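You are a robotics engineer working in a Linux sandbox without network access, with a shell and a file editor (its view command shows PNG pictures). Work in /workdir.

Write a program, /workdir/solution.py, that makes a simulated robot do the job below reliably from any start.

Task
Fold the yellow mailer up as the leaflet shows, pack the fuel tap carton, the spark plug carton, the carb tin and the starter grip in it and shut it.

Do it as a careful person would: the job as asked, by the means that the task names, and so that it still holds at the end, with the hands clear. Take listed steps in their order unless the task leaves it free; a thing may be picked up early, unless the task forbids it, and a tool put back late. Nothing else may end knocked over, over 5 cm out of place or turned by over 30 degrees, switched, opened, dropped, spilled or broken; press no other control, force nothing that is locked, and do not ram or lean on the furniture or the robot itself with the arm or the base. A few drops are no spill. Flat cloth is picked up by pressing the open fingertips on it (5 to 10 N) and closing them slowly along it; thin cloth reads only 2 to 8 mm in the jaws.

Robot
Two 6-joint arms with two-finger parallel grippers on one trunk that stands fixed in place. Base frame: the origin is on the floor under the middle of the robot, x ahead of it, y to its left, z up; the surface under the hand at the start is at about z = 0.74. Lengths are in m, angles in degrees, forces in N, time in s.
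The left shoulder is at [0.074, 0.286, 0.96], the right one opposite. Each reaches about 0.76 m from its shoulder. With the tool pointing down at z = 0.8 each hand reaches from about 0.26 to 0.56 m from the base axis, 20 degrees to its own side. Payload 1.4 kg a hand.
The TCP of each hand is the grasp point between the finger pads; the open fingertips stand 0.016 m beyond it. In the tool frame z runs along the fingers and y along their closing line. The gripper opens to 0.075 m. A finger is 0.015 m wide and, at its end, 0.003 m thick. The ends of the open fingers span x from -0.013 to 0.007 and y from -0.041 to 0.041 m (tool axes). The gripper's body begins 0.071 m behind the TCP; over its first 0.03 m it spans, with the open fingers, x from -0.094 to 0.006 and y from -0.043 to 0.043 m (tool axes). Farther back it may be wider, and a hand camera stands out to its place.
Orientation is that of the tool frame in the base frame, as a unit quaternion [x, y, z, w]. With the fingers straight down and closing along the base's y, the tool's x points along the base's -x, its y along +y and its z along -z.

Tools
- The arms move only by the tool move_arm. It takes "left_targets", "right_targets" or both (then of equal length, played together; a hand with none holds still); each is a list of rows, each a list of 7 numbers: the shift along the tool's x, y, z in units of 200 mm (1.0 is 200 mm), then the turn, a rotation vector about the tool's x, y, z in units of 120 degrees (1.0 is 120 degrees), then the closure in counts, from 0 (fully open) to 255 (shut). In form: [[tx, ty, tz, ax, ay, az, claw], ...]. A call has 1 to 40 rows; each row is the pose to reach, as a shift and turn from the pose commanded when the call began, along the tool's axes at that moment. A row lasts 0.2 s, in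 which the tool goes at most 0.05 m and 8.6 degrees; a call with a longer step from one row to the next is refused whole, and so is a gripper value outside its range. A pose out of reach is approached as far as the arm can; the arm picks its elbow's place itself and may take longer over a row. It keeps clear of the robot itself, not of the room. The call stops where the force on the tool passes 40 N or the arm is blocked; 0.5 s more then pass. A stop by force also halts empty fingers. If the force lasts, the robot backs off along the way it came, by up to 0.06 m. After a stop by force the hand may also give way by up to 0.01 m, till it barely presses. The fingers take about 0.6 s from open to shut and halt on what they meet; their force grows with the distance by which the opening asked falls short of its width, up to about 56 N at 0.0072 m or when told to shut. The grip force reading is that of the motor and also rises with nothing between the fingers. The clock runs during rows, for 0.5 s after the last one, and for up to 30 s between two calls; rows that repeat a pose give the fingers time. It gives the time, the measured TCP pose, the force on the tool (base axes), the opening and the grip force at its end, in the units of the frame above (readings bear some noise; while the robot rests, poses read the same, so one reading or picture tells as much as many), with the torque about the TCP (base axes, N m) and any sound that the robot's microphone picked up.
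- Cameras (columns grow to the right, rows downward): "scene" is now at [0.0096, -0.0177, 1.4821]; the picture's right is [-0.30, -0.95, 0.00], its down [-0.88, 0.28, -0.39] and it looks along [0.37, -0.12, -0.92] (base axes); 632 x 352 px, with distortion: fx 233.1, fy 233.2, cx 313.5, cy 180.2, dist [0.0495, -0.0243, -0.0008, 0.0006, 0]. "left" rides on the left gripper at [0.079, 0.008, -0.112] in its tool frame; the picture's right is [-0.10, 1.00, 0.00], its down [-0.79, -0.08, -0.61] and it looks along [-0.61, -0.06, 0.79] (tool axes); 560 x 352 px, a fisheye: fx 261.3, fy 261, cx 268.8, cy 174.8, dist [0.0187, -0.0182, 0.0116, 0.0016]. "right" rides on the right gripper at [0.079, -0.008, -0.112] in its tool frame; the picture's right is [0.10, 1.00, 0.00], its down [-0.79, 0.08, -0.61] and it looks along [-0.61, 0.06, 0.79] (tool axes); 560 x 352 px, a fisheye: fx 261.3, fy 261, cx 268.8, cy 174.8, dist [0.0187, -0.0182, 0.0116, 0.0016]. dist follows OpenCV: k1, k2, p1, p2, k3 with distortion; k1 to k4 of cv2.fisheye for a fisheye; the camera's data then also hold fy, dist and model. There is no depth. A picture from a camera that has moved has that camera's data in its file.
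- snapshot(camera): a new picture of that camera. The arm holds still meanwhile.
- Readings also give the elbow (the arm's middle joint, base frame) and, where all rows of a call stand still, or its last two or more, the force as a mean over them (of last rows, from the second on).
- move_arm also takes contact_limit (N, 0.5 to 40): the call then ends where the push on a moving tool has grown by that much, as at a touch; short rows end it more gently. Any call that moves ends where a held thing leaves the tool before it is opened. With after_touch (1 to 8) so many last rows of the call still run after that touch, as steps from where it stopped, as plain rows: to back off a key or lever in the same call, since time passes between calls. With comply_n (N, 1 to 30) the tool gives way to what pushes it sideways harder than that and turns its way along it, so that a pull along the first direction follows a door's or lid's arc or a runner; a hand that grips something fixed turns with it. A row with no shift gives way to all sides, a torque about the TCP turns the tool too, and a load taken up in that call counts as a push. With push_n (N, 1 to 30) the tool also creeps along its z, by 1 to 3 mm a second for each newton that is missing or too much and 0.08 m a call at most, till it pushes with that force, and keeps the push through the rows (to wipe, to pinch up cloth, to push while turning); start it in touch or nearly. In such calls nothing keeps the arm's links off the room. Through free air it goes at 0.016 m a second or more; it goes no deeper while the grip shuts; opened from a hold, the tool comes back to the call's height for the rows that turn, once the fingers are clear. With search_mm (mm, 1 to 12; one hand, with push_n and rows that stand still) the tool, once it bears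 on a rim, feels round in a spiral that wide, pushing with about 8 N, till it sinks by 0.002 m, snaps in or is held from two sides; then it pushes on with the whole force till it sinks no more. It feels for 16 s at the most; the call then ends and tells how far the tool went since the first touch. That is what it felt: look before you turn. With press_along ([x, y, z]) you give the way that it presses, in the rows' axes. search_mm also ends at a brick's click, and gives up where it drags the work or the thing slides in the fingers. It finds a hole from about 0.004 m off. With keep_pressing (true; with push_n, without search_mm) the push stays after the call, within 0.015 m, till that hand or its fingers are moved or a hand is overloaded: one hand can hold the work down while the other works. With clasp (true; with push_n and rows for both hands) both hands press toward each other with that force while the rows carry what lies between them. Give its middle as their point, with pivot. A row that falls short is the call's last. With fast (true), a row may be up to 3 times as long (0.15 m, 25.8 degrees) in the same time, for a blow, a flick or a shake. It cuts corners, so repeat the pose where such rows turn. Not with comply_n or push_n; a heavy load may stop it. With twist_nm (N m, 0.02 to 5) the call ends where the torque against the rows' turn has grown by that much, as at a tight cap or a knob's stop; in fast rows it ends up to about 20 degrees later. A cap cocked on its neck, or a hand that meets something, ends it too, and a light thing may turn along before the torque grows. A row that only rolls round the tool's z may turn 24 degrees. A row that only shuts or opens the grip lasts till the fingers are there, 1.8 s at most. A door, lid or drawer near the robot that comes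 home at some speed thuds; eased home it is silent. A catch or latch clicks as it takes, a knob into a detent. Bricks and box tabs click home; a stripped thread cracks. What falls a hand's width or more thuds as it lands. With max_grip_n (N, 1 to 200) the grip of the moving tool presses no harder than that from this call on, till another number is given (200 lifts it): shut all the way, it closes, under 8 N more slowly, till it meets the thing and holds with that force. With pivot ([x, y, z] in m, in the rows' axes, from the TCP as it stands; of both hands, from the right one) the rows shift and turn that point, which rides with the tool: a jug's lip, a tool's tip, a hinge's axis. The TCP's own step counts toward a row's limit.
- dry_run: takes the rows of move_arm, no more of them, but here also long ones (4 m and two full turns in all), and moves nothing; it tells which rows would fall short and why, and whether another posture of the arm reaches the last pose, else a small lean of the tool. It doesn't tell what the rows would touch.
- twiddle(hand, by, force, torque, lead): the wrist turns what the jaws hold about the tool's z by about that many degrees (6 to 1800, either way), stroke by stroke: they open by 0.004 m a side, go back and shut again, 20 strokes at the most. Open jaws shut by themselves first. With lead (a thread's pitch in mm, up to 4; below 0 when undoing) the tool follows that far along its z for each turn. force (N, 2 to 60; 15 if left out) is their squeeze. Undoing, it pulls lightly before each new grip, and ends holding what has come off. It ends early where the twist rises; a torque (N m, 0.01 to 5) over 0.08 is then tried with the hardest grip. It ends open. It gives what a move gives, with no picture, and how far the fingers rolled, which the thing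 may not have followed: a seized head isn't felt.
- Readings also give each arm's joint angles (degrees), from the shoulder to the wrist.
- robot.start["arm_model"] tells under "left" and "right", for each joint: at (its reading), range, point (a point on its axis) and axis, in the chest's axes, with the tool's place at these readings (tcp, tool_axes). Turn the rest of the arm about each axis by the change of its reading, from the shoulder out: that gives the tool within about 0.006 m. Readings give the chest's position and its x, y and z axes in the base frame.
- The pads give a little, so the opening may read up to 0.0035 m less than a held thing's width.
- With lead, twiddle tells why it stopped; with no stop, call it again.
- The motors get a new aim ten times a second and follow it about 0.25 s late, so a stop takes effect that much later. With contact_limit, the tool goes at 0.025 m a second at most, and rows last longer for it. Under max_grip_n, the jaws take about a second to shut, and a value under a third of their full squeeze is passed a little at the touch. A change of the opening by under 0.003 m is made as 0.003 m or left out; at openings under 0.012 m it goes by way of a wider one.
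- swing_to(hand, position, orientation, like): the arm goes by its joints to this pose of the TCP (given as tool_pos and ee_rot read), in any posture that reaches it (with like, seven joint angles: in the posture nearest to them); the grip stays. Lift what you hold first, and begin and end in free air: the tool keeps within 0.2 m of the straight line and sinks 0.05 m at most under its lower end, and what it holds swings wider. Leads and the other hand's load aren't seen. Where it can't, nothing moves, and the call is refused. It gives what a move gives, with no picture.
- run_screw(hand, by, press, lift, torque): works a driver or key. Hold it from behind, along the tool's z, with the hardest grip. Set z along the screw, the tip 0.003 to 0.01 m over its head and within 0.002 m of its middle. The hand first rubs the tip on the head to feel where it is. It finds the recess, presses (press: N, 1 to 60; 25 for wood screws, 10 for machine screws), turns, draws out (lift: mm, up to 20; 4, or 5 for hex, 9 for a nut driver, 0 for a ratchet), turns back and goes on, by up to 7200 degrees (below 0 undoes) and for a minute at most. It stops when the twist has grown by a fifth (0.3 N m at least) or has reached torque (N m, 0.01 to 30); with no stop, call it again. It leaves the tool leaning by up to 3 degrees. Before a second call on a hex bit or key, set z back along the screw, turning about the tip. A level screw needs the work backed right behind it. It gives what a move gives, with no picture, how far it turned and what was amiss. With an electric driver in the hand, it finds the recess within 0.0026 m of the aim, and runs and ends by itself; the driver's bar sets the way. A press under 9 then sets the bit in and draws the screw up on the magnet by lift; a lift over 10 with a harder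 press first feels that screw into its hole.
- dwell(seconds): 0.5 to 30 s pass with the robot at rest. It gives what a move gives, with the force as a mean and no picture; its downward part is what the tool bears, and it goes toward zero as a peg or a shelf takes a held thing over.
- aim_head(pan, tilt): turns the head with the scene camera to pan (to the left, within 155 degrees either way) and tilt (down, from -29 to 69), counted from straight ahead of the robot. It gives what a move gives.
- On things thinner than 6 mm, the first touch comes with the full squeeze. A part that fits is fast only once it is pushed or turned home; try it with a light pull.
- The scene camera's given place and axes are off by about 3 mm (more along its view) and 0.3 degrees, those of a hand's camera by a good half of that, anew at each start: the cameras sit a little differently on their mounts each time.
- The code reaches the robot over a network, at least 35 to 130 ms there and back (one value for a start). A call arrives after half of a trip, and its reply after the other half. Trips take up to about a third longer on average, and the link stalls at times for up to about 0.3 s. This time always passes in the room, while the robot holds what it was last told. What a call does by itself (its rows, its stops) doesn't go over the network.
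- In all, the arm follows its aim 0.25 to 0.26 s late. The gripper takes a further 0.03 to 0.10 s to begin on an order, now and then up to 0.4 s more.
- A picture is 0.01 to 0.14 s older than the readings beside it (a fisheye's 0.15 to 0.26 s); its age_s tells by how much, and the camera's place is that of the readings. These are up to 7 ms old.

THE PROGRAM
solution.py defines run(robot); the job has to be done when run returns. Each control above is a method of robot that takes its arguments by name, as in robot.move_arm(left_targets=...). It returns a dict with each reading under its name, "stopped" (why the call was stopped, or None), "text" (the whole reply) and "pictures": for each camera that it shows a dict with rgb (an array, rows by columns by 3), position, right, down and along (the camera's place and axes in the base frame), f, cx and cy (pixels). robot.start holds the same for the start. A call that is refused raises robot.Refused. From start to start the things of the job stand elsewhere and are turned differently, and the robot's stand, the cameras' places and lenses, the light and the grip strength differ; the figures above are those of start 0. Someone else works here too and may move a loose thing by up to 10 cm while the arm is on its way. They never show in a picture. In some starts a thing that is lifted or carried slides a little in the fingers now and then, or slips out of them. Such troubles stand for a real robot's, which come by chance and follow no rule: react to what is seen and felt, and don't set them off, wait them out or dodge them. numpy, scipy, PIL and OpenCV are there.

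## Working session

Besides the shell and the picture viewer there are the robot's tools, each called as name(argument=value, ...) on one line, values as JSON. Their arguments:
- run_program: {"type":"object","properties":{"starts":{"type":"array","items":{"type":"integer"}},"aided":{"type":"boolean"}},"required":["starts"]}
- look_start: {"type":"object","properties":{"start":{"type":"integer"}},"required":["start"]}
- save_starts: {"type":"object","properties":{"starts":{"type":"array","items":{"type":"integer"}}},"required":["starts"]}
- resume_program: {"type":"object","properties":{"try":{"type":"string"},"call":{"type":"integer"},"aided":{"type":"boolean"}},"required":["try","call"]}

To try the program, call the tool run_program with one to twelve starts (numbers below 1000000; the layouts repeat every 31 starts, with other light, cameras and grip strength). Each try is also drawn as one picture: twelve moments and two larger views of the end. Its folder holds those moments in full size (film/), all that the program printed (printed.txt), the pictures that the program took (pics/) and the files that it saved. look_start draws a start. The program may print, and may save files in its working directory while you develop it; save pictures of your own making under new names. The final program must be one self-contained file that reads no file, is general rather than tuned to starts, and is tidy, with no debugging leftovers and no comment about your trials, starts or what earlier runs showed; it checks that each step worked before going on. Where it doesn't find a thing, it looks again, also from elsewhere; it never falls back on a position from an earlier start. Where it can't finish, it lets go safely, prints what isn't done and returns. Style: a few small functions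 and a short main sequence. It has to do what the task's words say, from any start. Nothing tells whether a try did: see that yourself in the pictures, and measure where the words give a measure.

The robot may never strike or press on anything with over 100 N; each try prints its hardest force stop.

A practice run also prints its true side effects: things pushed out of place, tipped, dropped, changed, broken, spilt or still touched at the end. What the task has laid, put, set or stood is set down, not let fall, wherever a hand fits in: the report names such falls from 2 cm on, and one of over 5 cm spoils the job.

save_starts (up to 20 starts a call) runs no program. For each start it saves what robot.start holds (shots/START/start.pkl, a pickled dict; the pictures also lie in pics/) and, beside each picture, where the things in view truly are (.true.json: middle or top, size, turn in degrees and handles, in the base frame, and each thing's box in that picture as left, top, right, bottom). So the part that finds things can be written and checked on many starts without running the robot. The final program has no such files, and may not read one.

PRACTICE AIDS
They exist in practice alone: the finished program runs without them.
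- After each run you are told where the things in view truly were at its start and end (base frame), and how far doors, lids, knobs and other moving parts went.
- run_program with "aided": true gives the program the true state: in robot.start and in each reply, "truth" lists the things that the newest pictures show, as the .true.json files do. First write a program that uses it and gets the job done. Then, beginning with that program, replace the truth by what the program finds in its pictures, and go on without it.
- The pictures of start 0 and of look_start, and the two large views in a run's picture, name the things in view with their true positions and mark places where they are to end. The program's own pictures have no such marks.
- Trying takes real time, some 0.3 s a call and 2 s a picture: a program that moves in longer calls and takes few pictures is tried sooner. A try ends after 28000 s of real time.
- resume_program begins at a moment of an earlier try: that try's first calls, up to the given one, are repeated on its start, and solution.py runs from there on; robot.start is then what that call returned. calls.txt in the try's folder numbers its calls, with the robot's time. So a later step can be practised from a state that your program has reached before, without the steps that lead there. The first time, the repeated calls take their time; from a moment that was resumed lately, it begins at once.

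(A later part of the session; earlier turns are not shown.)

```bash
cd /workdir; cat s/f_items.py s/g_flat.py
```

```text
def blue(view):
    return view.red - view.blue < -0.1


def black(view):
    return view.black & ~ndimage.binary_dilation(ndimage.binary_opening(blue(view)), iterations=7)


# Each item's colour in a picture, how much of it has that colour, the points (x, y) that it covers, its size along y
# and z, and its place in the mailer (x, y, its tilt towards the lid and the hand's yaw).
Item = namedtuple('Item', 'name colour share covers width height slot')
ITEMS = [Item('fuel tap carton', lambda view: view.red - view.green < -0.2, 0.35,
              lambda x, y: (abs(x) < 33) & (abs(y) < 21), 42, 22, (21, -39, -5, 90)),
         Item('carb tin', lambda view: view.red - view.green > 0.8, 0.7,
              lambda x, y: np.hypot(x, y) < 24.5, 49, 19, (-26, -49, 0, 0)),
         Item('starter grip', black, 0.8,
              lambda x, y: (abs(x) < np.where(y < 0, 38, 10)) & (abs(y) < 20), 40, 19, (22, 39, -6, 90)),
         Item('spark plug carton', blue, 0.35,
              lambda x, y: (abs(x) < 44) & (abs(y) < 12), 24, 22, (-25, 26, 3, 90))]
TIN = ITEMS[1]


def spot(item, views, points):
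    """How well the item fits the pictures on this patch of table (1 at best), and where."""
    step = points[1, 0, 0] - points[0, 0, 0]
    points = points + EZ * item.height / 2
    disc = cv2.getStructuringElement(cv2.MORPH_ELLIPSE, (int(9 / step) * 2 + 1,) * 2)
    shown, bare, seen = 0, 0, 0
    for view in views:
        colour, warm, visible = top_view(view, np.array([item.colour(view), view.warm, ~view.hidden]) & ~view.hidden, points) > 0.5
        colour = cv2.morphologyEx(np.uint8(colour), cv2.MORPH_CLOSE, disc)
        shown, bare, seen = shown + colour, bare + warm * (1 - colour), seen + (visible | colour)
    solid = cv2.GaussianBlur(np.float32((seen - bare) / (seen + bare + 1e-6)), (0, 0), 2 / step)
    coloured = np.float32(shown / (seen + 1e-6) / item.share)
    span = np.arange(-(63 // step), 63 // step + 1) * step
    best = 0, None
    for yaw in np.arange(0, 360, 2 * step):
        inside = np.uint8(item.covers(*np.moveaxis(np.dstack(np.meshgrid(span, span, indexing='ij')) @ turn(EZ, yaw)[:2, :2], -1, 0)))
        around = cv2.dilate(inside, disc, iterations=2) - inside
        fit = cv2.filter2D(solid, -1, inside / inside.sum() - around / around.sum())
        fit *= np.minimum(cv2.filter2D(coloured, -1, inside / inside.sum()), 1) ** 2
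        if fit.max() > best[0]:
            best = fit.max(), on_table(*points[fit > 0.995 * fit.max()].mean(0)[:2], yaw)
    return best


ASIDE = tip(280, -420, 210)
OUTLOOKS = [ASIDE, tip(300, -340, 170, yaw=-35), tip(310, -260, 170, yaw=10, pitch=5), tip(300, -330, 150, yaw=75, pitch=5)]


def search(rig, item):
    """Looks for an item all over the table, from several places."""
    views = []
    for outlook in OUTLOOKS:
        rig.travel(BOTH, outlook, base=TABLE)
        views += rig.pictures('scene', 'left', 'right').values()
    fit, place = spot(item, views, GRID)
    if fit < 0.08:
        raise Trouble(f'the {item.name} is not in sight')
    rig.places[item] = place


def jaws(item, yaw, pitch, lean=0):
    """The hand round an item, in the item's frame."""
    opening = min(item.width + 32, 75)
    point = tip(0, 0, 13 + opening / 2 * abs(np.sin(np.radians(lean))), yaw, pitch, lean, opening)
    return point._replace(pose=point.pose @ shift(z=8))


def fits(rig, side, point, base):
    """Whether the hand can come down to this way point, clear of the stand and of the things at the back."""
    arm = rig.arms[side]
    q, room = arm.MIDDLE * [0, 1, 1, 1, 1, 0], np.inf
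    for height in (0, HOVER / 2, HOVER):
        try:
            q = arm.reach(rig.place(side, moved(point, z=height), base).pose, q, slack=0)
        except Trouble:
            return False
        balls = arm.outline(arm.actual(q), point.opening)
        room = min(room, off_stand(balls))
        if min(room, (rig.clearance(balls) - balls[:, 3]).min()) < 8 or np.abs(q[:, None] - arm.range).min() < 5:
            return False
    return room > 30 or rig.can_go(side, moved(point, z=HOVER), point, base=base)


HOVER = 95
# The hand's pitch, lean and skew on an item, the plainest first.
GRASPS = sorted(itertools.product((15, 0, 30, -15, 42, -30), (0, 8, -8, 15, -15), (0, 12, -12, 25, -25)),
                key=lambda grasp: abs(grasp[0] - 15) / 15 + abs(grasp[1]) / 4 + abs(grasp[2]) / 8)


def choose_grasp(rig, item):
    """A hand for an item, and its yaw, pitch and lean on it."""
    x, y, yaw = place_of(rig.places[item])
    side = LEFT if y > 0 else RIGHT
    headings = [0, 180] if item is not TIN else range(0, 360, 20)
    headings = sorted(headings, key=lambda heading: -np.cos(np.radians(heading - side * yaw)))
    for (pitch, lean, skew), heading in itertools.product(GRASPS, headings):
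        if fits(rig, side, jaws(item, heading + skew, pitch, lean), rig.places[item]):
            return side, (heading + skew, pitch, lean)
    raise Trouble(f'the {item.name} is out of reach')


def sight(rig, side, item):
    """Where the hand's camera shows an item, near where it was; None if it is not there."""
    x, y, _ = place_of(rig.places[item])
    views = rig.pictures(rig.arms[side].name).values()
    for size in (180, 330):
        fit, place = spot(item, views, grid(max(x, rig.edge + size / 2 - 50), y, size, size, 1.5))
        if fit > 0.35:
            return place


def find_again(rig, side, item):
    """Measures an item's place anew; tells whether it lay under the hand, as expected."""
    before, place = rig.places[item], sight(rig, side, item)
    if place is None:
        search(rig, item)
        return False
    rig.places[item] = place
    return np.linalg.norm(place[:2, 3] - before[:2, 3]) < 20


def holds(rig, side, item):
    return abs(rig.arms[side].width - item.width) < 9


def pick(rig, item):
    """Takes an item from the table; gives the hand and its way point in the item's frame."""
    for _ in range(4):
        side, grasp = choose_grasp(rig, item)
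        rig.travel(side, moved(jaws(item, *grasp), z=HOVER), base=rig.places[item])
        if not find_again(rig, side, item):
            continue
        place, (side, grasp) = rig.places[item], choose_grasp(rig, item)
        point = jaws(item, *grasp)
        rig.travel(side, moved(point, z=45), base=place)
        rig.go(side, point, base=place)
        rig.wait()
        if rig.where(side)[2] < point.pose[2, 3] + 7:
            point = moved(point, opening=0)
            rig.go(side, point, base=place, max_grip_n=25)
            rig.go(side, moved(point, z=35), base=place)
            if holds(rig, side, item):
                rig.load = side, item, point
                return side, point
            rig.go(side, moved(point, z=2), moved(jaws(item, *grasp), z=2), base=place)
        rig.lift(side, 60)
    raise Trouble(f'the {item.name} could not be picked up')


def set_down(rig, side, item, point, base):
    """Lowers the held item to this place and lets go of it there."""
    rig.go(side, moved(point, z=14), base=base, pace=12)
    arm = rig.arms[side]
    trail = arm.tips(arm.aim[0])[:3, 3] - arm.tips(arm.q)[:3, 3]
    rig.places[item], base = base, shift(*np.clip(trail[:2], -6, 6), -2) @ base
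    rig.go(side, point, base=base, pace=4)
    held, loose = holds(rig, side, item), moved(point, opening=min(arm.width + 12, 75))
    rig.load = None
    rig.go(side, loose, base=base)
    rig.go(side, moved(loose, z=HOVER), base=base, pace=12)
    if not held:
        lost(rig, item)


def lost(rig, item):
    rig.load = None
    search(rig, item)
    raise Trouble(f'the {item.name} slipped out of the fingers')


def in_the_way(rig, item):
    return abs(rig.places[item][1, 3]) < 405


def put_aside(rig, item):
    """Moves an item out of the space that the folding needs."""
    side, point = pick(rig, item)
    others = np.array([place[:2, 3] for other, place in rig.places.items() if other is not item])
    heading = -side * np.degrees(np.arctan2(-point.pose[1, 0], -point.pose[0, 0]))
    spots = [on_table(x, side * 455, side * slant - heading) for slant in (0, 25, -25, 50, -50) for x in (335, 450, 390)]
    spots.sort(key=lambda at: -min(110, np.linalg.norm(others - at[:2, 3], axis=1).min()))
    for at in spots:
        if fits(rig, side, point, at):
            rig.travel(side, moved(point, z=40), base=at)
            set_down(rig, side, item, point, at)
            return find_again(rig, side, item)
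    raise Trouble(f'there is no room for the {item.name}')


TOUR = [tip(330, -160, 120), tip(310, -210, 100, 0, 12, 50), tip(370, -190, 100, 0, 0, 58), tip(370, -210, 140, 55, 15, 22),
        tip(370, -220, 110, 90, 28, -5), tip(420, -230, 160, 90, 18, -25), tip(330, -200, 110, 90, 0, 5),
        tip(390, -230, 130, 40, 28, 10), tip(340, -150, 120, -20, 15, 25)]


def table_edge(view):
    """How near to the robot the table is plainly seen."""
    strip = grid(270, 0, 260, 500, 3)
    light = np.median(top_view(view, [view.red * view.warm], strip)[0], axis=1)
    return strip[light < light[-10:].mean() - 0.4, 0, 0].max(initial=180)


def survey(rig):
    """Looks at the flat blank from many postures, which calibrates the arms, and finds the items and the leaflet."""
    rig.travel(BOTH, ASIDE, base=TABLE)
    rig.robot.aim_head(pan=0, tilt=62)
    rig.eye.find(rig.pictures('scene')['scene'])
    views = []
    for point in [ASIDE] + TOUR:
        rig.travel(BOTH, point, base=TABLE)
        pictures = rig.pictures('scene', 'left', 'right')
        rig.eye.calibrate(pictures)
        views.append(pictures)
    rig.box, rig.edge = rig.eye.box, min(table_edge(views[0]['scene']), rig.eye.mailer()[0][:, 0].min() + 40)
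    bare = np.any([top_view(each['scene'], [each['scene'].warm], GRID)[0] > 0.5 for each in views], axis=0)
    blobs, _ = ndimage.label(~bare & (GRID[..., 0] > 480))
    rig.room = 3 * ndimage.distance_transform_edt(bare | ~np.isin(blobs, np.setdiff1d(blobs[-1], 0)))
    for item in ITEMS:
        fit, rig.places[item] = spot(item, [view for each in views for view in each.values()], GRID)
        if fit < 0.1:
            search(rig, item)


def clear_table(rig):
    for item in sorted(ITEMS, key=lambda item: -abs(rig.places[item][1, 3])):
        if in_the_way(rig, item):
            put_aside(rig, item)
    finish(rig, {})


def between(a, b, share):
    """A place of the mailer on the way from one to another."""
    middle = shift(90)
    return nudge(a @ middle, share * gap(a @ middle, b @ middle)) @ inv(middle)


def drag(rig, goal, spots, **tilt):
    """Presses a fingertip of each hand on the card at these spots of the mailer and slides it to the goal."""
    def point(side, share, z, push=0, pull=0):
        x, y, _ = apply(between(rig.box, goal, share), spots[side])
        way = unit(apply(goal, spots[side]) - apply(rig.box, spots[side])) * [1, -side, 0]
        return tip(x, -side * y, z, force=push * (pull * way - EZ), **tilt)

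    rig.move({side: [point(side, 0, 60)] for side in BOTH}, 30, TABLE, straight=False)
    rig.move({side: [point(side, 0, 12), point(side, 0, 3), point(side, 0, 3, 8.5)] for side in BOTH}, 5, TABLE)
    rig.move({side: [point(side, share, 3, 8.5, 0.45) for share in np.linspace(0, 1, 5)] for side in BOTH}, 6, TABLE)
    rig.move({side: [point(side, 1, 3, 4), point(side, 1, 3), point(side, 1, 60)] for side in BOTH}, 6, TABLE)
    rig.box = goal


def awkwardness(rig, goal):
    """How badly the flat blank would lie there for raising the back wall, and how near it would come to the leaflet."""
    yaw = place_of(goal)[2]
    rims = np.vstack(RIMS)[::3]
    gaps = [rig.clearance(apply(between(rig.box, goal, share), rims)).min() for share in np.linspace(0, 1, 5)]
    ahead = apply(goal, (-82, 20, 0))[0] - max(262, rig.edge + 30)
    return (abs(ahead) / (4 if ahead < 0 else 15) + abs(apply(goal, (90, 0, 0))[1]) / 50 + abs(yaw) / 6
            + max(0, 20 - gaps[-1]) / 2 + max(0, min(15, gaps[0]) - min(gaps)) / 2)


def better_places(rig):
    """Clearly better places for the flat blank that one drag can reach, the best first."""
    now = place_of(rig.box)[2]
    yaws = {np.clip(yaw, now - most, now + most) for yaw in (0, 8, 16) for most in (20, 35)}
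    goals = [on_table(x, y, yaw) @ shift(-90) for x in range(405, 496, 10) for y in range(0, 121, 20) for yaw in yaws]
    costs = np.array([awkwardness(rig, goal) for goal in goals])
    return [goals[i] for i in np.argsort(costs)[:(costs < awkwardness(rig, rig.box) - 2).sum()]]


FLAPS = np.array([(x, side * y, 0) for x, y in ((-98, 40), (-98, 132), (0, 200), (0, 135), (98, 132), (205, 122), (286, 40)) for side in BOTH])


def drag_spot(rig, side, goal):
    """The flap farthest to a hand's side on which it can go along to the goal, if there is one."""
    x, y, _ = apply(between(rig.box, goal, 0.5), FLAPS).T
    for flap in FLAPS[np.argsort(abs(x - 370) - side * y)[:5]]:
        ends = [apply(at, flap) for at in (rig.box, goal)]
        if all(end[0] > rig.edge + 20 and fits(rig, side, tip(end[0], -side * end[1], 3, pitch=5, lean=10), TABLE) for end in ends):
            return flap


def square_up(rig):
    """Slides and turns the flat blank until its lid points away from the robot."""
    for _ in range(7):
        for goal in better_places(rig)[:30]:
            spots = {side: drag_spot(rig, side, goal) for side in BOTH}
            if all(at is not None for at in spots.values()):
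                drag(rig, goal, spots, pitch=5, lean=10)
                finish(rig, {})
                break
        else:
            return


def hold_down(rig, x, y, force, **tilt):
    """Presses the right hand's fingertips on the card."""
    rig.travel(RIGHT, tip(x, y, 70, **tilt))
    rig.go(RIGHT, tip(x, y, 12, **tilt), tip(x, y, 2, **tilt), tip(x, y, 2, force=-force * EZ, **tilt), pace=5)


def moment(angle, rest=0):
    """The torque (N mm) that holds the front or back wall at this angle, when it would spring back to rest."""
    def fresh(angle):
        return 210 * np.interp(angle, (0, 20, 55, 180), (0, 1.4, 2.1, 2.4))

    return fresh(angle) if rest < 1 else np.clip(fresh(rest / 0.6) * (angle - rest) / (rest / 0.6 - rest), 0, fresh(angle))


def finish(rig, expected):
    """Takes the hands away from the mailer and looks at it."""
    rig.park()
    rig.look(expected)


def bend_ear(rig):
    """Curls up the left back ear by its edge, so that a finger can get under the blank."""
    def edge(y, z, force=(0, 0, 0)):
        return tip(92, y, z, lean=15, opening=30, finger=-1, force=force)

    def bent(angle):
        cos, sin, lifting = np.cos(np.radians(angle)), np.sin(np.radians(angle)), min(1, angle / 15)
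        return edge(-104.9 - 60 * cos, 1.5 + 60 * sin, (0, 4.5 * cos + lifting * sin, lifting * cos - 4.5 * sin))

    hold_down(rig, 50, 45, 16, lean=28, pitch=18, yaw=-20)
    rig.travel(LEFT, edge(-178, 40))
    rig.go(LEFT, edge(-178, 10))
    rig.go(LEFT, edge(-176, 1, (0, 0, -4)), edge(-176, 1, (0, 4, -4)), edge(-161, 1, (0, 4, -4)), edge(-165, 1, (0, 4.5, -2)),
           *map(bent, (10, 20, 30, 42)), pace=3)
    rig.wait(2)
    rig.go(LEFT, moved(bent(42)), edge(-190, 45))
    rig.lift(RIGHT)
    finish(rig, {('back ear', LEFT): 14})
    if rig.angles['back ear', LEFT] < 5:
        raise Trouble('the ear has not curled up')


def wedge(x, y, z, force=(0, 0, 0), opening=55):
    """One finger laid low, to go under the card."""
    return tip(x, y, z, pitch=12, lean=55, opening=opening, finger=-1, force=force)


def start_front(rig):
    """Creases the front wall: holds it down and lifts the rest of the blank."""
    def lifting(angle, share=1):
        pose = turn(-EY, angle, (-66.5, 0, 1.5))
        return wedge(*apply(pose, (112, -112, 2)), pose[:3, 2] * share * (moment(angle) / 178 + 0.6))

    def holding(angle, force):
        return tip(*apply(panel_poses({'front': angle})['front'], (-82, 20, 2 + angle / 12)), 90, 10, -8, force=-force * EZ)

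    hold_down(rig, -82, 20, 18, yaw=90, pitch=10, lean=-8)
    rig.travel(LEFT, wedge(112, -180, 40))
    rig.go(LEFT, wedge(112, -180, 12))
    rig.go(LEFT, wedge(112, -175, 3), wedge(112, -114, 3), pace=4)
    rig.go(LEFT, *map(lifting, range(10, 71, 10)))
    rig.wait(12)
    rig.move({LEFT: [lifting(55, 0.6), lifting(40, 0.3), lifting(28, 0.2), lifting(14, 0.2), lifting(0, 0)],
              RIGHT: [holding(0, 12), holding(0, 5), holding(10, 5), holding(22, 5), holding(34, 5)]})
    rig.go(LEFT, wedge(112, -180, 5), wedge(112, -195, 40))
    rig.lift(RIGHT)
    finish(rig, {'front': 33, ('back ear', LEFT): 17})


def start_back(rig):
    """Creases the back wall from underneath."""
    def under(angle, y=-95, rest=0, push=2, opening=55):
        pose = panel_poses({'back': angle})['back']
        return wedge(*apply(pose, (118, y, 1)), pose[:3, :3] @ (0, push, moment(angle, rest) / 51.5), opening)

    hold_down(rig, 50, 45, 16, lean=28, pitch=18, yaw=-20)
    rig.travel(LEFT, wedge(118, -182, 40))
    rig.go(LEFT, wedge(118, -182, 12))
    rig.go(LEFT, wedge(118, -178, 4), wedge(118, -130, 3), wedge(118, -105, 4, (0, 2, 0)), wedge(118, -95, 5, (0, 4, 0)),
           *map(under, (15, 30, 45, 62)), pace=4)
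    rig.wait(2)
    rig.go(LEFT, under(30, -100, 30, 0, 68), under(22, -185, 30, 0, 75), moved(under(22, -200, opening=75), z=30), pace=6)
    rig.lift(RIGHT)
    finish(rig, {'back': 30, 'lid': 0, ('back ear', LEFT): 17})


def behind_lid(angle, radius, y, rest, pull=0, lean=62, pitch=-9):
    """The fingertips behind the lid, pushing it and the back wall to this angle."""
    torque = moment(angle, rest)
    at = apply(panel_poses({'back': angle, 'lid': torque * (1 - 63 / radius) / 15})['lid'], (66.5 + radius, y, -4))
    out = unit((at - (66.5, 0, 0)) * (1, 0, 1))
    return tip(*at, pitch=pitch, lean=lean, force=np.cross(out, EY) * torque / radius - out * pull)


def raise_back(rig):
    """Pushes the back wall past upright by the lid."""
    rest = rig.angles['back']
    hold_down(rig, -18, 25, 18, yaw=90, lean=-24, pitch=22)
    rig.travel(LEFT, behind_lid(rest - 10, 110, -185, rest))
    rig.go(LEFT, behind_lid(rest - 10, 110, -122, rest), behind_lid(rest, 110, -115, rest))
    for angle, radius, y, pull in ((35, 110, -104, 0), (50, 108, -95, 1), (65, 100, -85, 2.5), (80, 95, -75, 3),
                                   (95, 90, -70, 3), (108, 88, -70, 2)):
        if angle > rest:
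            rig.go(LEFT, behind_lid(angle, radius, y, rest, pull))
    rig.follow(LEFT, *[rig.aim(LEFT)] * 2)
    rig.wait(10)
    rig.go(LEFT, behind_lid(92, 90, -70, 64), behind_lid(76, 95, -80, 64), behind_lid(54, 110, -95, 64), behind_lid(50, 110, -190, 64))
    rig.lift(RIGHT, 70)
    finish(rig, {'back': 62, 'lid': 2})


def overbend_back(rig):
    """Bends the back wall far enough over that it springs back to upright."""
    rest = max(58, rig.angles['back'])
    rig.travel(RIGHT, tip(0, -210, 120, lean=22))
    hold_down(rig, 20, -183, 20, lean=22)
    rig.travel(LEFT, behind_lid(rest - 12, 125, -195, rest, 0, 66, -8))
    rig.go(LEFT, behind_lid(rest - 10, 135, -70, rest, 0, 66, -8), behind_lid(rest, 135, -65, rest, 0, 66, -8))
    for angle, radius, y, pull, lean in ((80, 135, -60, 0.5, 66), (92, 125, -50, 1.5, 66), (104, 112, -40, 2.5, 62), (116, 100, -30, 3.5, 56),
                                         (128, 90, -15, 4, 45), (138, 82, -5, 3.5, 38), (146, 78, 0, 2, 33)):
        if angle > rest:
            rig.go(LEFT, behind_lid(angle, radius, y, rest, pull, lean, -8), pace=6)
    rig.wait(30)
    rig.go(LEFT, *[behind_lid(angle, radius, y, 90, 0, lean, -8) for angle, radius, y, lean in (
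        (135, 86, -5, 40), (120, 100, -25, 54), (105, 115, -40, 62), (90, 130, -65, 66), (75, 130, -90, 66), (70, 130, -190, 66))])
    rig.lift(RIGHT, 60)
    finish(rig, {'back': 86, 'lid': 2})


def work_place(rig):
    """Where the mailer is to stand for the rest of the job: straight ahead, or as far to the left as the leaflet asks."""
    places = [on_table(418, y) for y in range(0, 71, 10)]
    return next((at for at in places if rig.clearance(apply(at, [(140, -200, 0), (140, -100, 0)])).min() > 45), places[-1])


def off(rig, goal):
    miss = place_of(inv(goal) @ rig.box)
    return abs(miss[0]) > 10 or abs(miss[1]) > 15 or abs(miss[2]) > 4


def slide_to(rig, goal):
    """Slides the mailer by its two flat side walls."""
    for _ in range(3):
        if off(rig, goal):
            rig.travel(BOTH, tip(-20, -230, 110, lean=15))
            drag(rig, goal, {side: (0, side * 195, 0) for side in BOTH}, lean=15)
            rig.travel(BOTH, tip(-30, -220, 130, lean=25))
            finish(rig, {})


def slide_to_work_place(rig):
    if not rig.holder:
        slide_to(rig, work_place(rig))


def draw_near(rig):
    x, y, yaw = place_of(rig.box)
    slide_to(rig, on_table(max(318, rig.edge + 45), y, yaw))
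```

```bash
cd /workdir; cat s/h_walls.py s/i_shut.py s/j_main.py
```

```text
def on_front(angle, opening=0, lean=None, above=0, press=0):
    """The jaws round the front wall at this angle."""
    at = apply(panel_poses({'front': angle})['front'], (-100.5, -70, 3))
    return tip(*at + above * EZ, 90, 28, angle - 90 if lean is None else lean, opening, -1, -press * EZ)


def let_go_of_front(rig):
    side, rig.holder = rig.holder, None
    if side:
        loose = moved(rig.aim(side), opening=36)
        rig.go(side, loose, loose)
        rig.go(side, moved(loose, 0, -10, 55), pace=10)
        rig.park(side)


def hold_front(rig, side):
    """Pinches the front wall, stands it upright and holds the mailer down by it."""
    if rig.holder == side:
        return
    if rig.holder:
        point = tip(-67.5, -70, 35, yaw=90, pitch=28, opening=36)
        rig.travel(side, moved(point, -15, -60, 90), moved(point, 0, -10, 55))
        rig.go(side, point, moved(point, opening=0), moved(point, opening=0), max_grip_n=200)
        rig.move({side: [on_front(93, press=10)], -side: [moved(rig.aim(-side), opening=36)]}, 4)
        let_go_of_front(rig)
    else:
        angle = rig.angles['front']
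        lean, opening, end = max(angle - 90, -25), np.interp(angle, (30, 60), (32, 40)), max(angle, 65)
        point = on_front(angle, opening, lean, 4)
        rig.travel(side, moved(point, -25, -60, 90), moved(point, -20, 0, 42))
        rig.go(side, point, pace=5)
        rig.go(side, on_front(angle, opening / 2 + 3, lean, 3), on_front((angle + end) / 2, opening / 3, lean, press=2),
               *[on_front(end, 0, lean, press=4)] * 2, pace=4, max_grip_n=200)
        rig.go(side, on_front(93, press=10), pace=4)
    rig.holder = side
    if rig.arms[side].width < 1.5:
        raise Trouble('the front wall is not in the jaws')
    rig.look({'front': 90})


def on_ear(rig, name, angle, x, rest=0, **hand):
    """The fingertips on the outside of an ear at this angle."""
    pose = panel_poses({'front': 90, 'back': rig.angles['back'], (name, RIGHT): angle})[name, RIGHT]
    return tip(*apply(pose, (x, -150.9, -3)), force=pose[:3, 2] * np.clip((angle - rest) / 25, 0, 2), **hand)


def fold_back_ear(rig, side):
    def push(angle, rest=0):
        return on_ear(rig, 'back ear', angle, 103, rest,
                      pitch=np.interp(angle, (0, 60, 90), (15, 36, 52)), lean=np.interp(angle, (60, 120), (56, 0)))

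    hold_front(rig, -side)
    rig.travel(side, moved(push(-30), -40, -80, 50), moved(push(-30), 0, -60, 20))
    rig.go(side, push(-30), *map(push, range(-10, 156, 15)))
    rig.wait(15)
    rig.go(side, *[push(angle, 100) for angle in range(135, 50, -20)], pace=10)
    rig.go(side, moved(push(55), -40, -50, 60), pace=15)
    rig.park(side)
    rig.look({('back ear', side): 90, 'back': rig.angles['back'] - 4})


def fold_front_ear(rig, side):
    def push(angle, opening=72, rest=0):
        return on_ear(rig, 'front ear', angle, -97, rest, yaw=90, pitch=40, opening=opening, finger=-1)

    hold_front(rig, -side)
    rig.travel(side, moved(push(-25), 0, -30, 80))
    rig.go(side, push(-25), *map(push, range(0, 121, 15)), push(140, 50), push(160, 24))
    rig.wait(10)
    rig.go(side, push(140, 50, 100), *[push(angle, rest=100) for angle in range(115, 50, -20)], pace=10)
    rig.go(side, moved(push(55), 0, -40, 70), pace=15)
    rig.park(side)
    rig.look({('front ear', side): 90})


def chain(side, outer, top, inner):
    """The angles of a side wall's three creases."""
    return {('outer', side): outer, ('top', side): top, ('inner', side): inner}


def on_chain(outer, top, inner, push=0, opening=0, lean=55, radius=37, depth=3):
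    """A fingertip behind a side wall's end. With no opening given, the other finger stays outside the outer wall."""
    pose = panel_poses(chain(RIGHT, outer, top, inner))['inner', RIGHT]
    at, force = apply(pose, (-8, -178.1 - radius, -depth)), pose[:3, 2] * push
    if opening is None:
        opening, force = (at[1] + 110) / np.cos(np.radians(lean)), (0, 2.5, -push)
    return tip(*at, pitch=25, lean=lean, opening=opening, finger=1, force=force)


def raise_chain(rig, side, lifted, lowered):
    """Gets under a flat side wall while the other hand lifts the mailer, swings it upright and lets it spring back."""
    def under(y, z=3):
        return tip(-35, y, z, pitch=15, lean=55)

    rig.travel(side, under(-270, 70))
    rig.go(-side, lifted, pace=4)
    rig.go(side, under(-262, 8), under(-258), under(-224), pace=5)
    rig.move({side: [on_chain(16, 0, 0, 0.5), on_chain(22, 3, 3, 1.5)], -side: lowered}, 5)
    rig.look(chain(side, 22, 3, 3))
    if rig.angles['outer', side] < 10:
        raise Trouble('the finger is not under the side wall')
    rig.go(side, *[on_chain(angle, bend, bend, push)
                   for angle, bend, push in ((30, 7, 2), (45, 9, 2.4), (60, 10, 2.7), (75, 10, 3), (90, 11, 3.2))])
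    rig.go(side, on_chain(70, 6, 6, 1), on_chain(50, 4, 4), on_chain(36, 4, 4), moved(on_chain(36, 4, 4), 0, -30, 60), pace=10)
    rig.park(side)


def on_wall(opening=0, z=28, press=0, roll=0):
    """The jaws round a rolled side wall."""
    point = tip(-8, -105, z, pitch=25, opening=opening, force=-press * EZ)
    return point._replace(pose=turn(EX, roll, (0, -110, 0)) @ point.pose)


def roll_chain(rig, side):
    """Stands a raised side wall upright, then rolls it over the ears and down between the jaws."""
    rig.travel(side, moved(on_chain(32, 4, 4), 0, -40, 40))
    rig.go(side, on_chain(32, 4, 4), on_chain(48, 5, 5, 0.5), on_chain(62, 8, 8, 1.5, 70), on_chain(75, 10, 10, 2.5, 70))
    rig.follow(side, on_chain(90, 12, 12, 3.3, 70), on_chain(90, 30, 15, 4, 70, 47), on_chain(90, 45, 15, 4, 70, 39),
               on_chain(90, 60, 15, 4, 64, 30, 39), on_chain(90, 75, 15, 3.5, None, 20, 42), on_chain(90, 88, 15, 3.5, None, 17, 44),
               *[on_chain(90, 88, inner, push, None, lean, 44, 1)
                 for inner, push, lean in ((22, 4, 16), (34, 5, 12), (47, 6, 8), (62, 7, 4), (77, 8, 0))], gain=0.7)


def seat_wall(rig, side):
    """Squeezes a rolled wall flat, then strokes it downwards until both of its tabs have clicked into their slots."""
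    before = rig.clicks
    for grip, lean in ((10, -7), (12, -10), (15, -12), (20, -7)):
        rig.go(side, tip(-8, -104, 20, 0, 25, -4, 22, force=-2 * EZ), *[tip(-8, -106, 21, 0, 25, lean, 0)] * 2, pace=3, max_grip_n=45)
        if rig.arms[side].width < 16:
            rig.go(side, on_wall(0, 22), on_wall(0, 22), max_grip_n=grip)
            rig.go(side, on_wall(0, 20, 1.4 * grip), on_wall(0, 14, 1.4 * grip), on_wall(0, 16), pace=4)
        if rig.clicks >= before + 2:
            break
        rig.go(side, on_wall(24, 20))
    if rig.arms[side].width > 28:
        raise Trouble('the side wall has jammed')
    rig.go(side, on_wall(30, 16), on_wall(30, 100))


def inspect_wall(rig, side):
    """A wall that stays upright once it is let go has latched, and fixes the creases that it encloses."""
    finish(rig, {**chain(side, 90, 82, 97), 'front': 89, 'back': 90})
    if rig.angles['outer', side] > 80:
        rig.known.update({**chain(side, 90, 82, 97), ('front ear', side): 90, ('back ear', side): 90, 'front': 89, 'back': 90})
        rig.look()


def raise_right_wall(rig):
    hold_front(rig, LEFT)
    held = rig.aim(LEFT)
    raise_chain(rig, RIGHT, moved(held, z=28), [moved(held, z=5), held])
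    rig.look({**chain(RIGHT, 48, 5, 5), 'back': rig.angles['back'] - 5})


def nudge_back(rig):
    """Brings the back wall upright again by a touch on the lid's wing."""
    def touch(x, y=-135):
        return tip(x, y, 122, yaw=45, lean=42, pitch=42)

    rig.travel(RIGHT, touch(110, -230), touch(128, -185))
    rig.go(RIGHT, touch(128), touch(95), touch(74), pace=5)
    rig.wait(3)
    rig.go(RIGHT, touch(95), touch(100, -190), pace=6)


def roll_right_wall(rig):
    hold_front(rig, LEFT)
    nudge_back(rig)
    roll_chain(rig, RIGHT)
    seat_wall(rig, RIGHT)
    let_go_of_front(rig)
    inspect_wall(rig, RIGHT)


def hold_wall(rig, side):
    rig.travel(side, on_wall(30, 100))
    rig.go(side, on_wall(30), on_wall(), on_wall(press=6), max_grip_n=20)


def let_go_of_wall(rig, side):
    rig.go(side, on_wall(), on_wall(30), on_wall(30, 100))


def lean_lid_back(rig):
    """Bends the lid back a little, so that its wing is clear of the left wall."""
    def push(angle, force=0):
        return tip(*apply(panel_poses({'back': 90, 'lid': angle})['lid'], (215, -40, 4)), yaw=25, pitch=45,
                   force=(force, 0, force * np.sin(np.radians(angle))))

    hold_wall(rig, RIGHT)
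    rig.travel(LEFT, push(20))
    rig.go(LEFT, push(0), push(-15, 2), push(-36, 3.5))
    rig.wait(2)
    rig.go(LEFT, push(-15), push(10), pace=10)
    let_go_of_wall(rig, RIGHT)
    finish(rig, {'lid': -8})


def raise_left_wall(rig):
    hold_wall(rig, RIGHT)
    raise_chain(rig, LEFT, on_wall(roll=6), [on_wall(roll=1), on_wall(press=8)])
    let_go_of_wall(rig, RIGHT)
    finish(rig, chain(LEFT, 48, 5, 5))


def roll_left_wall(rig):
    hold_wall(rig, RIGHT)
    roll_chain(rig, LEFT)
    seat_wall(rig, LEFT)
    let_go_of_wall(rig, RIGHT)
    inspect_wall(rig, LEFT)


def carry_to_work_place(rig):
    """Moves the made-up mailer by its two side walls."""
    if not off(rig, work_place(rig) @ shift(-5)):
        return
    rig.travel(BOTH, on_wall(30, 100))
    rig.go(BOTH, on_wall(30), on_wall(), on_wall(), on_wall(z=31), max_grip_n=20)
    rig.box = work_place(rig) @ shift(-5)
    rig.go(BOTH, on_wall(z=31), on_wall(press=2), pace=5)
    let_go_of_wall(rig, BOTH)
    finish(rig, {})


def packed(rig, item):
    return (np.abs(place_of(inv(rig.box) @ rig.places[item])[:2]) < (60, 90)).all()


def pack(rig, item):
    """Sets an item down in its place in the mailer."""
    if packed(rig, item):
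        return
    _, (_, pitch, lean) = choose_grasp(rig, item)
    if lean or pitch not in (0, 15):
        put_aside(rig, item)
    side, point = pick(rig, item)
    x, y, tilt, yaw = item.slot
    heading = -side * np.degrees(np.arctan2(-point.pose[1, 0], -point.pose[0, 0]))
    slot = rig.box @ shift(x, y, 3) @ turn(EY, tilt) @ turn(EZ, -side * yaw - heading)
    beside = rig.box @ shift(-30 - x, side * 200 - y) @ inv(rig.box) @ slot
    rig.travel(side, moved(point, z=42), base=beside)
    if not holds(rig, side, item):
        lost(rig, item)
    rig.go(side, moved(point, z=76), base=beside, pace=15)
    rig.go(side, moved(point, z=76), base=slot, pace=15)
    set_down(rig, side, item, point, slot)
    rig.park(side)


def panel(name, angles):
    """The pose of a panel of the lid, once the walls stand."""
    return panel_poses({'back': 88, **angles})[name]


def pinch(name, angles, point, slant, opening=0, back=0, force=(0, 0, 0)):
    """The jaws round a panel of the lid, coming from its side at this slant."""
    ahead = np.array([-np.cos(np.radians(slant)), np.sin(np.radians(slant)), 0])
    pose = panel(name, angles) @ frame(np.c_[np.cross(EZ, ahead), EZ, ahead], (*point, 1.5)) @ shift(z=-back)
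    return Tip(pose, opening, np.array(force, float))


def crease_tuck(rig):
    def hold(angle, lid, opening=0, back=0, press=0):
        return pinch('tuck', {'lid': lid, 'tuck': angle}, (290, -66), 77, opening, back, -press * EZ)

    lid, tuck = rig.angles['lid'], rig.angles['tuck']
    rig.travel(BOTH, hold(tuck, lid, 50, 50))
    rig.go(BOTH, hold(tuck, lid, 50), hold(tuck, lid), hold(tuck, lid), max_grip_n=20)
    rig.go(BOTH, *[hold(angle, -14, press=min(5, angle / 8)) for angle in (20, 40, 60, 80, 96) if angle > tuck], pace=5)
    rig.wait(10)
    rig.go(BOTH, hold(80, -12, press=3), hold(58, -10), hold(58, -10, 40), hold(58, -10, 40, 50))
    finish(rig, {'tuck': 54, 'lid': lid})


def crease_wings(rig):
    def hold(angle, opening=0, back=0):
        return pinch(('wing', RIGHT), {'lid': rig.angles['lid'], ('wing', RIGHT): angle}, (205, -124), 75, opening, back)

    rig.travel(BOTH, hold(20, 64, 65))
    rig.go(BOTH, hold(20, 64), hold(20), hold(20), max_grip_n=20)
    rig.go(BOTH, *map(hold, (40, 60, 80, 94)))
    rig.wait(5)
    rig.go(BOTH, hold(75), hold(52), hold(52, 30), hold(52, 30, 60))
    finish(rig, {('wing', side): 53 for side in BOTH})


def flatten_wing(rig, side):
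    """Squeezes a wing flat against the lid, so that it springs back to square."""
    def hold(opening, press=0):
        return tip(-25, -105, 36, pitch=35, opening=opening, force=-press * EZ)

    def straddle(y, front, opening, push=0):
        pose = pinch('lid', {'lid': rig.angles['lid']}, (203, y), 80).pose @ shift(0, front)
        return Tip(turn(EZ, -18, pose[:3, 3]) @ pose @ shift(0, -opening / 2), opening, push * EY)

    rig.travel(-side, moved(hold(30), -40, 0, 70))
    rig.go(-side, hold(30), hold(0), hold(0, 10), max_grip_n=20)
    rig.look()
    rig.travel(side, straddle(-165, 32, 50))
    rig.go(side, straddle(-125, 32, 50), straddle(-110, 32, 50, 0.5), straddle(-97, 32, 50, 2.5), straddle(-66, 32, 45, 2.5),
           straddle(-64, 7, 18), pace=5)
    rig.wait(4)
    rig.go(side, straddle(-66, 28, 45), straddle(-140, 28, 50), pace=5)
    rig.go(-side, hold(0), hold(30), moved(hold(30), -40, 0, 70))
    finish(rig, {('wing', side): 97, 'lid': rig.angles['lid']})


def on_lid(lid, tuck, lean=None, force=(0, 0, 0), radius=38, above=0, behind=0):
    """The front finger on the tuck flap. With no lean given, the other finger is on the lid, or so far behind it."""
    angles = {'lid': lid, 'tuck': tuck}
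    front = apply(panel('tuck', angles), (259.5 + radius, 38, 0))
    span = apply(panel('lid', angles), (221.5, 38, -behind)) - front
    opening = 68
    if lean is None:
        lean, opening = -np.degrees(np.arctan2(span[2], span[0])), min(74, np.linalg.norm(span))
    return tip(*front + above * EZ, 90, 28, lean, opening, 1, force)


def on_top(lid, lean=-6, opening=70, press=0, above=0):
    """The rear finger on the lid."""
    return tip(*apply(panel('lid', {'lid': lid}), (221.5, 38, 0)) + above * EZ, 90, 28, lean, opening, -1, -press * EZ)


def steer_tuck(rig):
    """Lowers the lid by its tuck flap and, with the other hand behind the mailer, steers the flap behind the front wall."""
    def backstop(x, y, z, press=0):
        return tip(x, y, z, yaw=6, lean=55, force=-press * EZ)

    lid, tuck = rig.angles['lid'], rig.angles['tuck']
    rig.travel(RIGHT, moved(on_lid(lid, tuck, -28, radius=30), -30, -60, 50), on_lid(lid, tuck, -28, radius=30, above=22))
    rig.go(RIGHT, on_lid(lid, tuck, -28, radius=30, above=4))
    for angle, bend, lean, radius in ((10, 58, -22, 30), (25, 62, -12, 33), (32, 63, -7, 35), (39, 64, -2, 36), (46, 64, None, 38)):
        if angle > min(lid, 45):
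            rig.go(RIGHT, on_lid(angle, bend, lean, -1.8 * EZ, radius, 1), pace=5)
            if rig.where(RIGHT)[2] > rig.aim(RIGHT).pose[2, 3] + 16:
                raise Trouble('the lid does not come down')
    rig.travel(LEFT, backstop(80, -150, 70))
    rig.go(LEFT, backstop(84, -100, 15), backstop(78, -40, 10), backstop(74, -40, 1), backstop(74, -40, 1, 10), pace=6)
    rig.go(RIGHT, *[on_lid(lid, tuck, force=(push, 0, -press), behind=behind) for lid, tuck, push, press, behind in (
        (48, 80, 1.5, 1, 12), (50, 95, 3, 1, 14), (52, 110, 3.5, 1, 8), (52, 120, 2.5, 1, 0), (54, 126, 1, 2, 0),
        (63, 124, 0.3, 2.5, 0), (70, 122, 0.3, 2.5, 0))], pace=4)
    rig.go(RIGHT, on_top(74, -22, 50, 4), on_top(78, -12, 66, 5), on_top(84, press=6), pace=4)
    rig.go(LEFT, backstop(74, -40, 1), backstop(84, -60, 12), backstop(84, -170, 70))


def shut(rig):
    """Gets the tuck flap in, presses the lid home and looks at the mailer from its sides."""
    lid = rig.angles['lid']
    if lid < 62:
        steer_tuck(rig)
    else:
        rig.travel(RIGHT, on_top(lid, above=60))
        rig.go(RIGHT, on_top(lid), pace=5)
    rig.go(RIGHT, on_top(90, press=8), on_top(91, press=14), pace=4)
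    rig.wait(30)
    rig.go(RIGHT, on_top(90), on_top(90, above=70))
    rig.park()
    rig.travel(BOTH, tip(15, -155, 185, yaw=88, pitch=40))
    rig.known.update({'tuck': 94, ('wing', LEFT): 92, ('wing', RIGHT): 92})
    rig.look({'lid': 85})


def withdraw(rig):
    """Puts back what a hand carries, opens jaws that grip something, and backs both hands away."""
    rig.holder = None
    if rig.load:
        side, item, point = rig.load
        with suppress(Trouble):
            rig.lift(side, 40)
            rig.travel(side, moved(point, z=76), base=rig.places[item])
            set_down(rig, side, item, point, rig.places[item])
        rig.load = None
    for side, arm in rig.arms.items():
        point = moved(rig.aim(side))
        if arm.width > point.opening + 1.5:
            point = moved(point, opening=min(arm.width + 24, 75))
        out = point._replace(pose=point.pose @ shift(z=-55))
        with suppress(Trouble):
            rig.go(side, point, point, out, moved(out, z=30))
    with suppress(Trouble):
        rig.park()


def past(crease, angle):
    return lambda rig: rig.angles[crease] > angle


def always(rig):
    return True


def step(goal, check, *actions):
    return goal, check, [action if isinstance(action, tuple) else (action,) for action in actions]


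NAME = {LEFT: 'left', RIGHT: 'right'}
STEPS = [step('find the mailer and the items', always, survey),
         step('make room', lambda rig: not any(in_the_way(rig, item) for item in ITEMS), clear_table),
         step('crease the front wall', past('front', 18), square_up, bend_ear, start_front),
         step('crease the back wall', past('back', 15), start_back),
         step('raise the back wall', past('back', 50), draw_near, raise_back),
         step('stand the back wall upright', past('back', 80), draw_near, overbend_back),
         *[step(f'fold in the {NAME[side]} {ear}', past((ear, side), 70), slide_to_work_place, (fold, side))
           for side in BOTH for ear, fold in (('back ear', fold_back_ear), ('front ear', fold_front_ear))],
         step('raise the right wall', past(('outer', RIGHT), 30), raise_right_wall),
         step('roll the right wall in', past(('outer', RIGHT), 80), roll_right_wall),
         step('lean the lid back', always, lean_lid_back),
         step('raise the left wall', past(('outer', LEFT), 30), raise_left_wall),
         step('roll the left wall in', past(('outer', LEFT), 80), roll_left_wall),
         *[step(f'pack the {item.name}', partial(packed, item=item), carry_to_work_place, (pack, item)) for item in ITEMS],
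         step('fold the tuck flap', past('tuck', 40), crease_tuck),
         step('crease the wings', lambda rig: all(rig.angles['wing', side] > 35 for side in BOTH), crease_wings),
         *[step(f'fold in the {NAME[side]} wing', past(('wing', side), 75), (flatten_wing, side)) for side in BOTH],
         step('shut the lid', past('lid', 85), shut)]


def carry_out(rig, check, actions):
    """Does a step until its check passes, three times at most."""
    for _ in range(3):
        try:
            for action, *arguments in actions:
                action(rig, *arguments)
            if check(rig):
                return True
        except Trouble as trouble:
            print(trouble)
            withdraw(rig)
            with suppress(Trouble):
                rig.look_afresh()
    return False


def run(robot):
    rig = Rig(robot)
    for number, (_, check, actions) in enumerate(STEPS):
        if not carry_out(rig, check, actions):
            withdraw(rig)
            print('Not done:', ', '.join(goal for goal, _, _ in STEPS[number:]))
            return
    print('The mailer is folded, packed and shut.')
```

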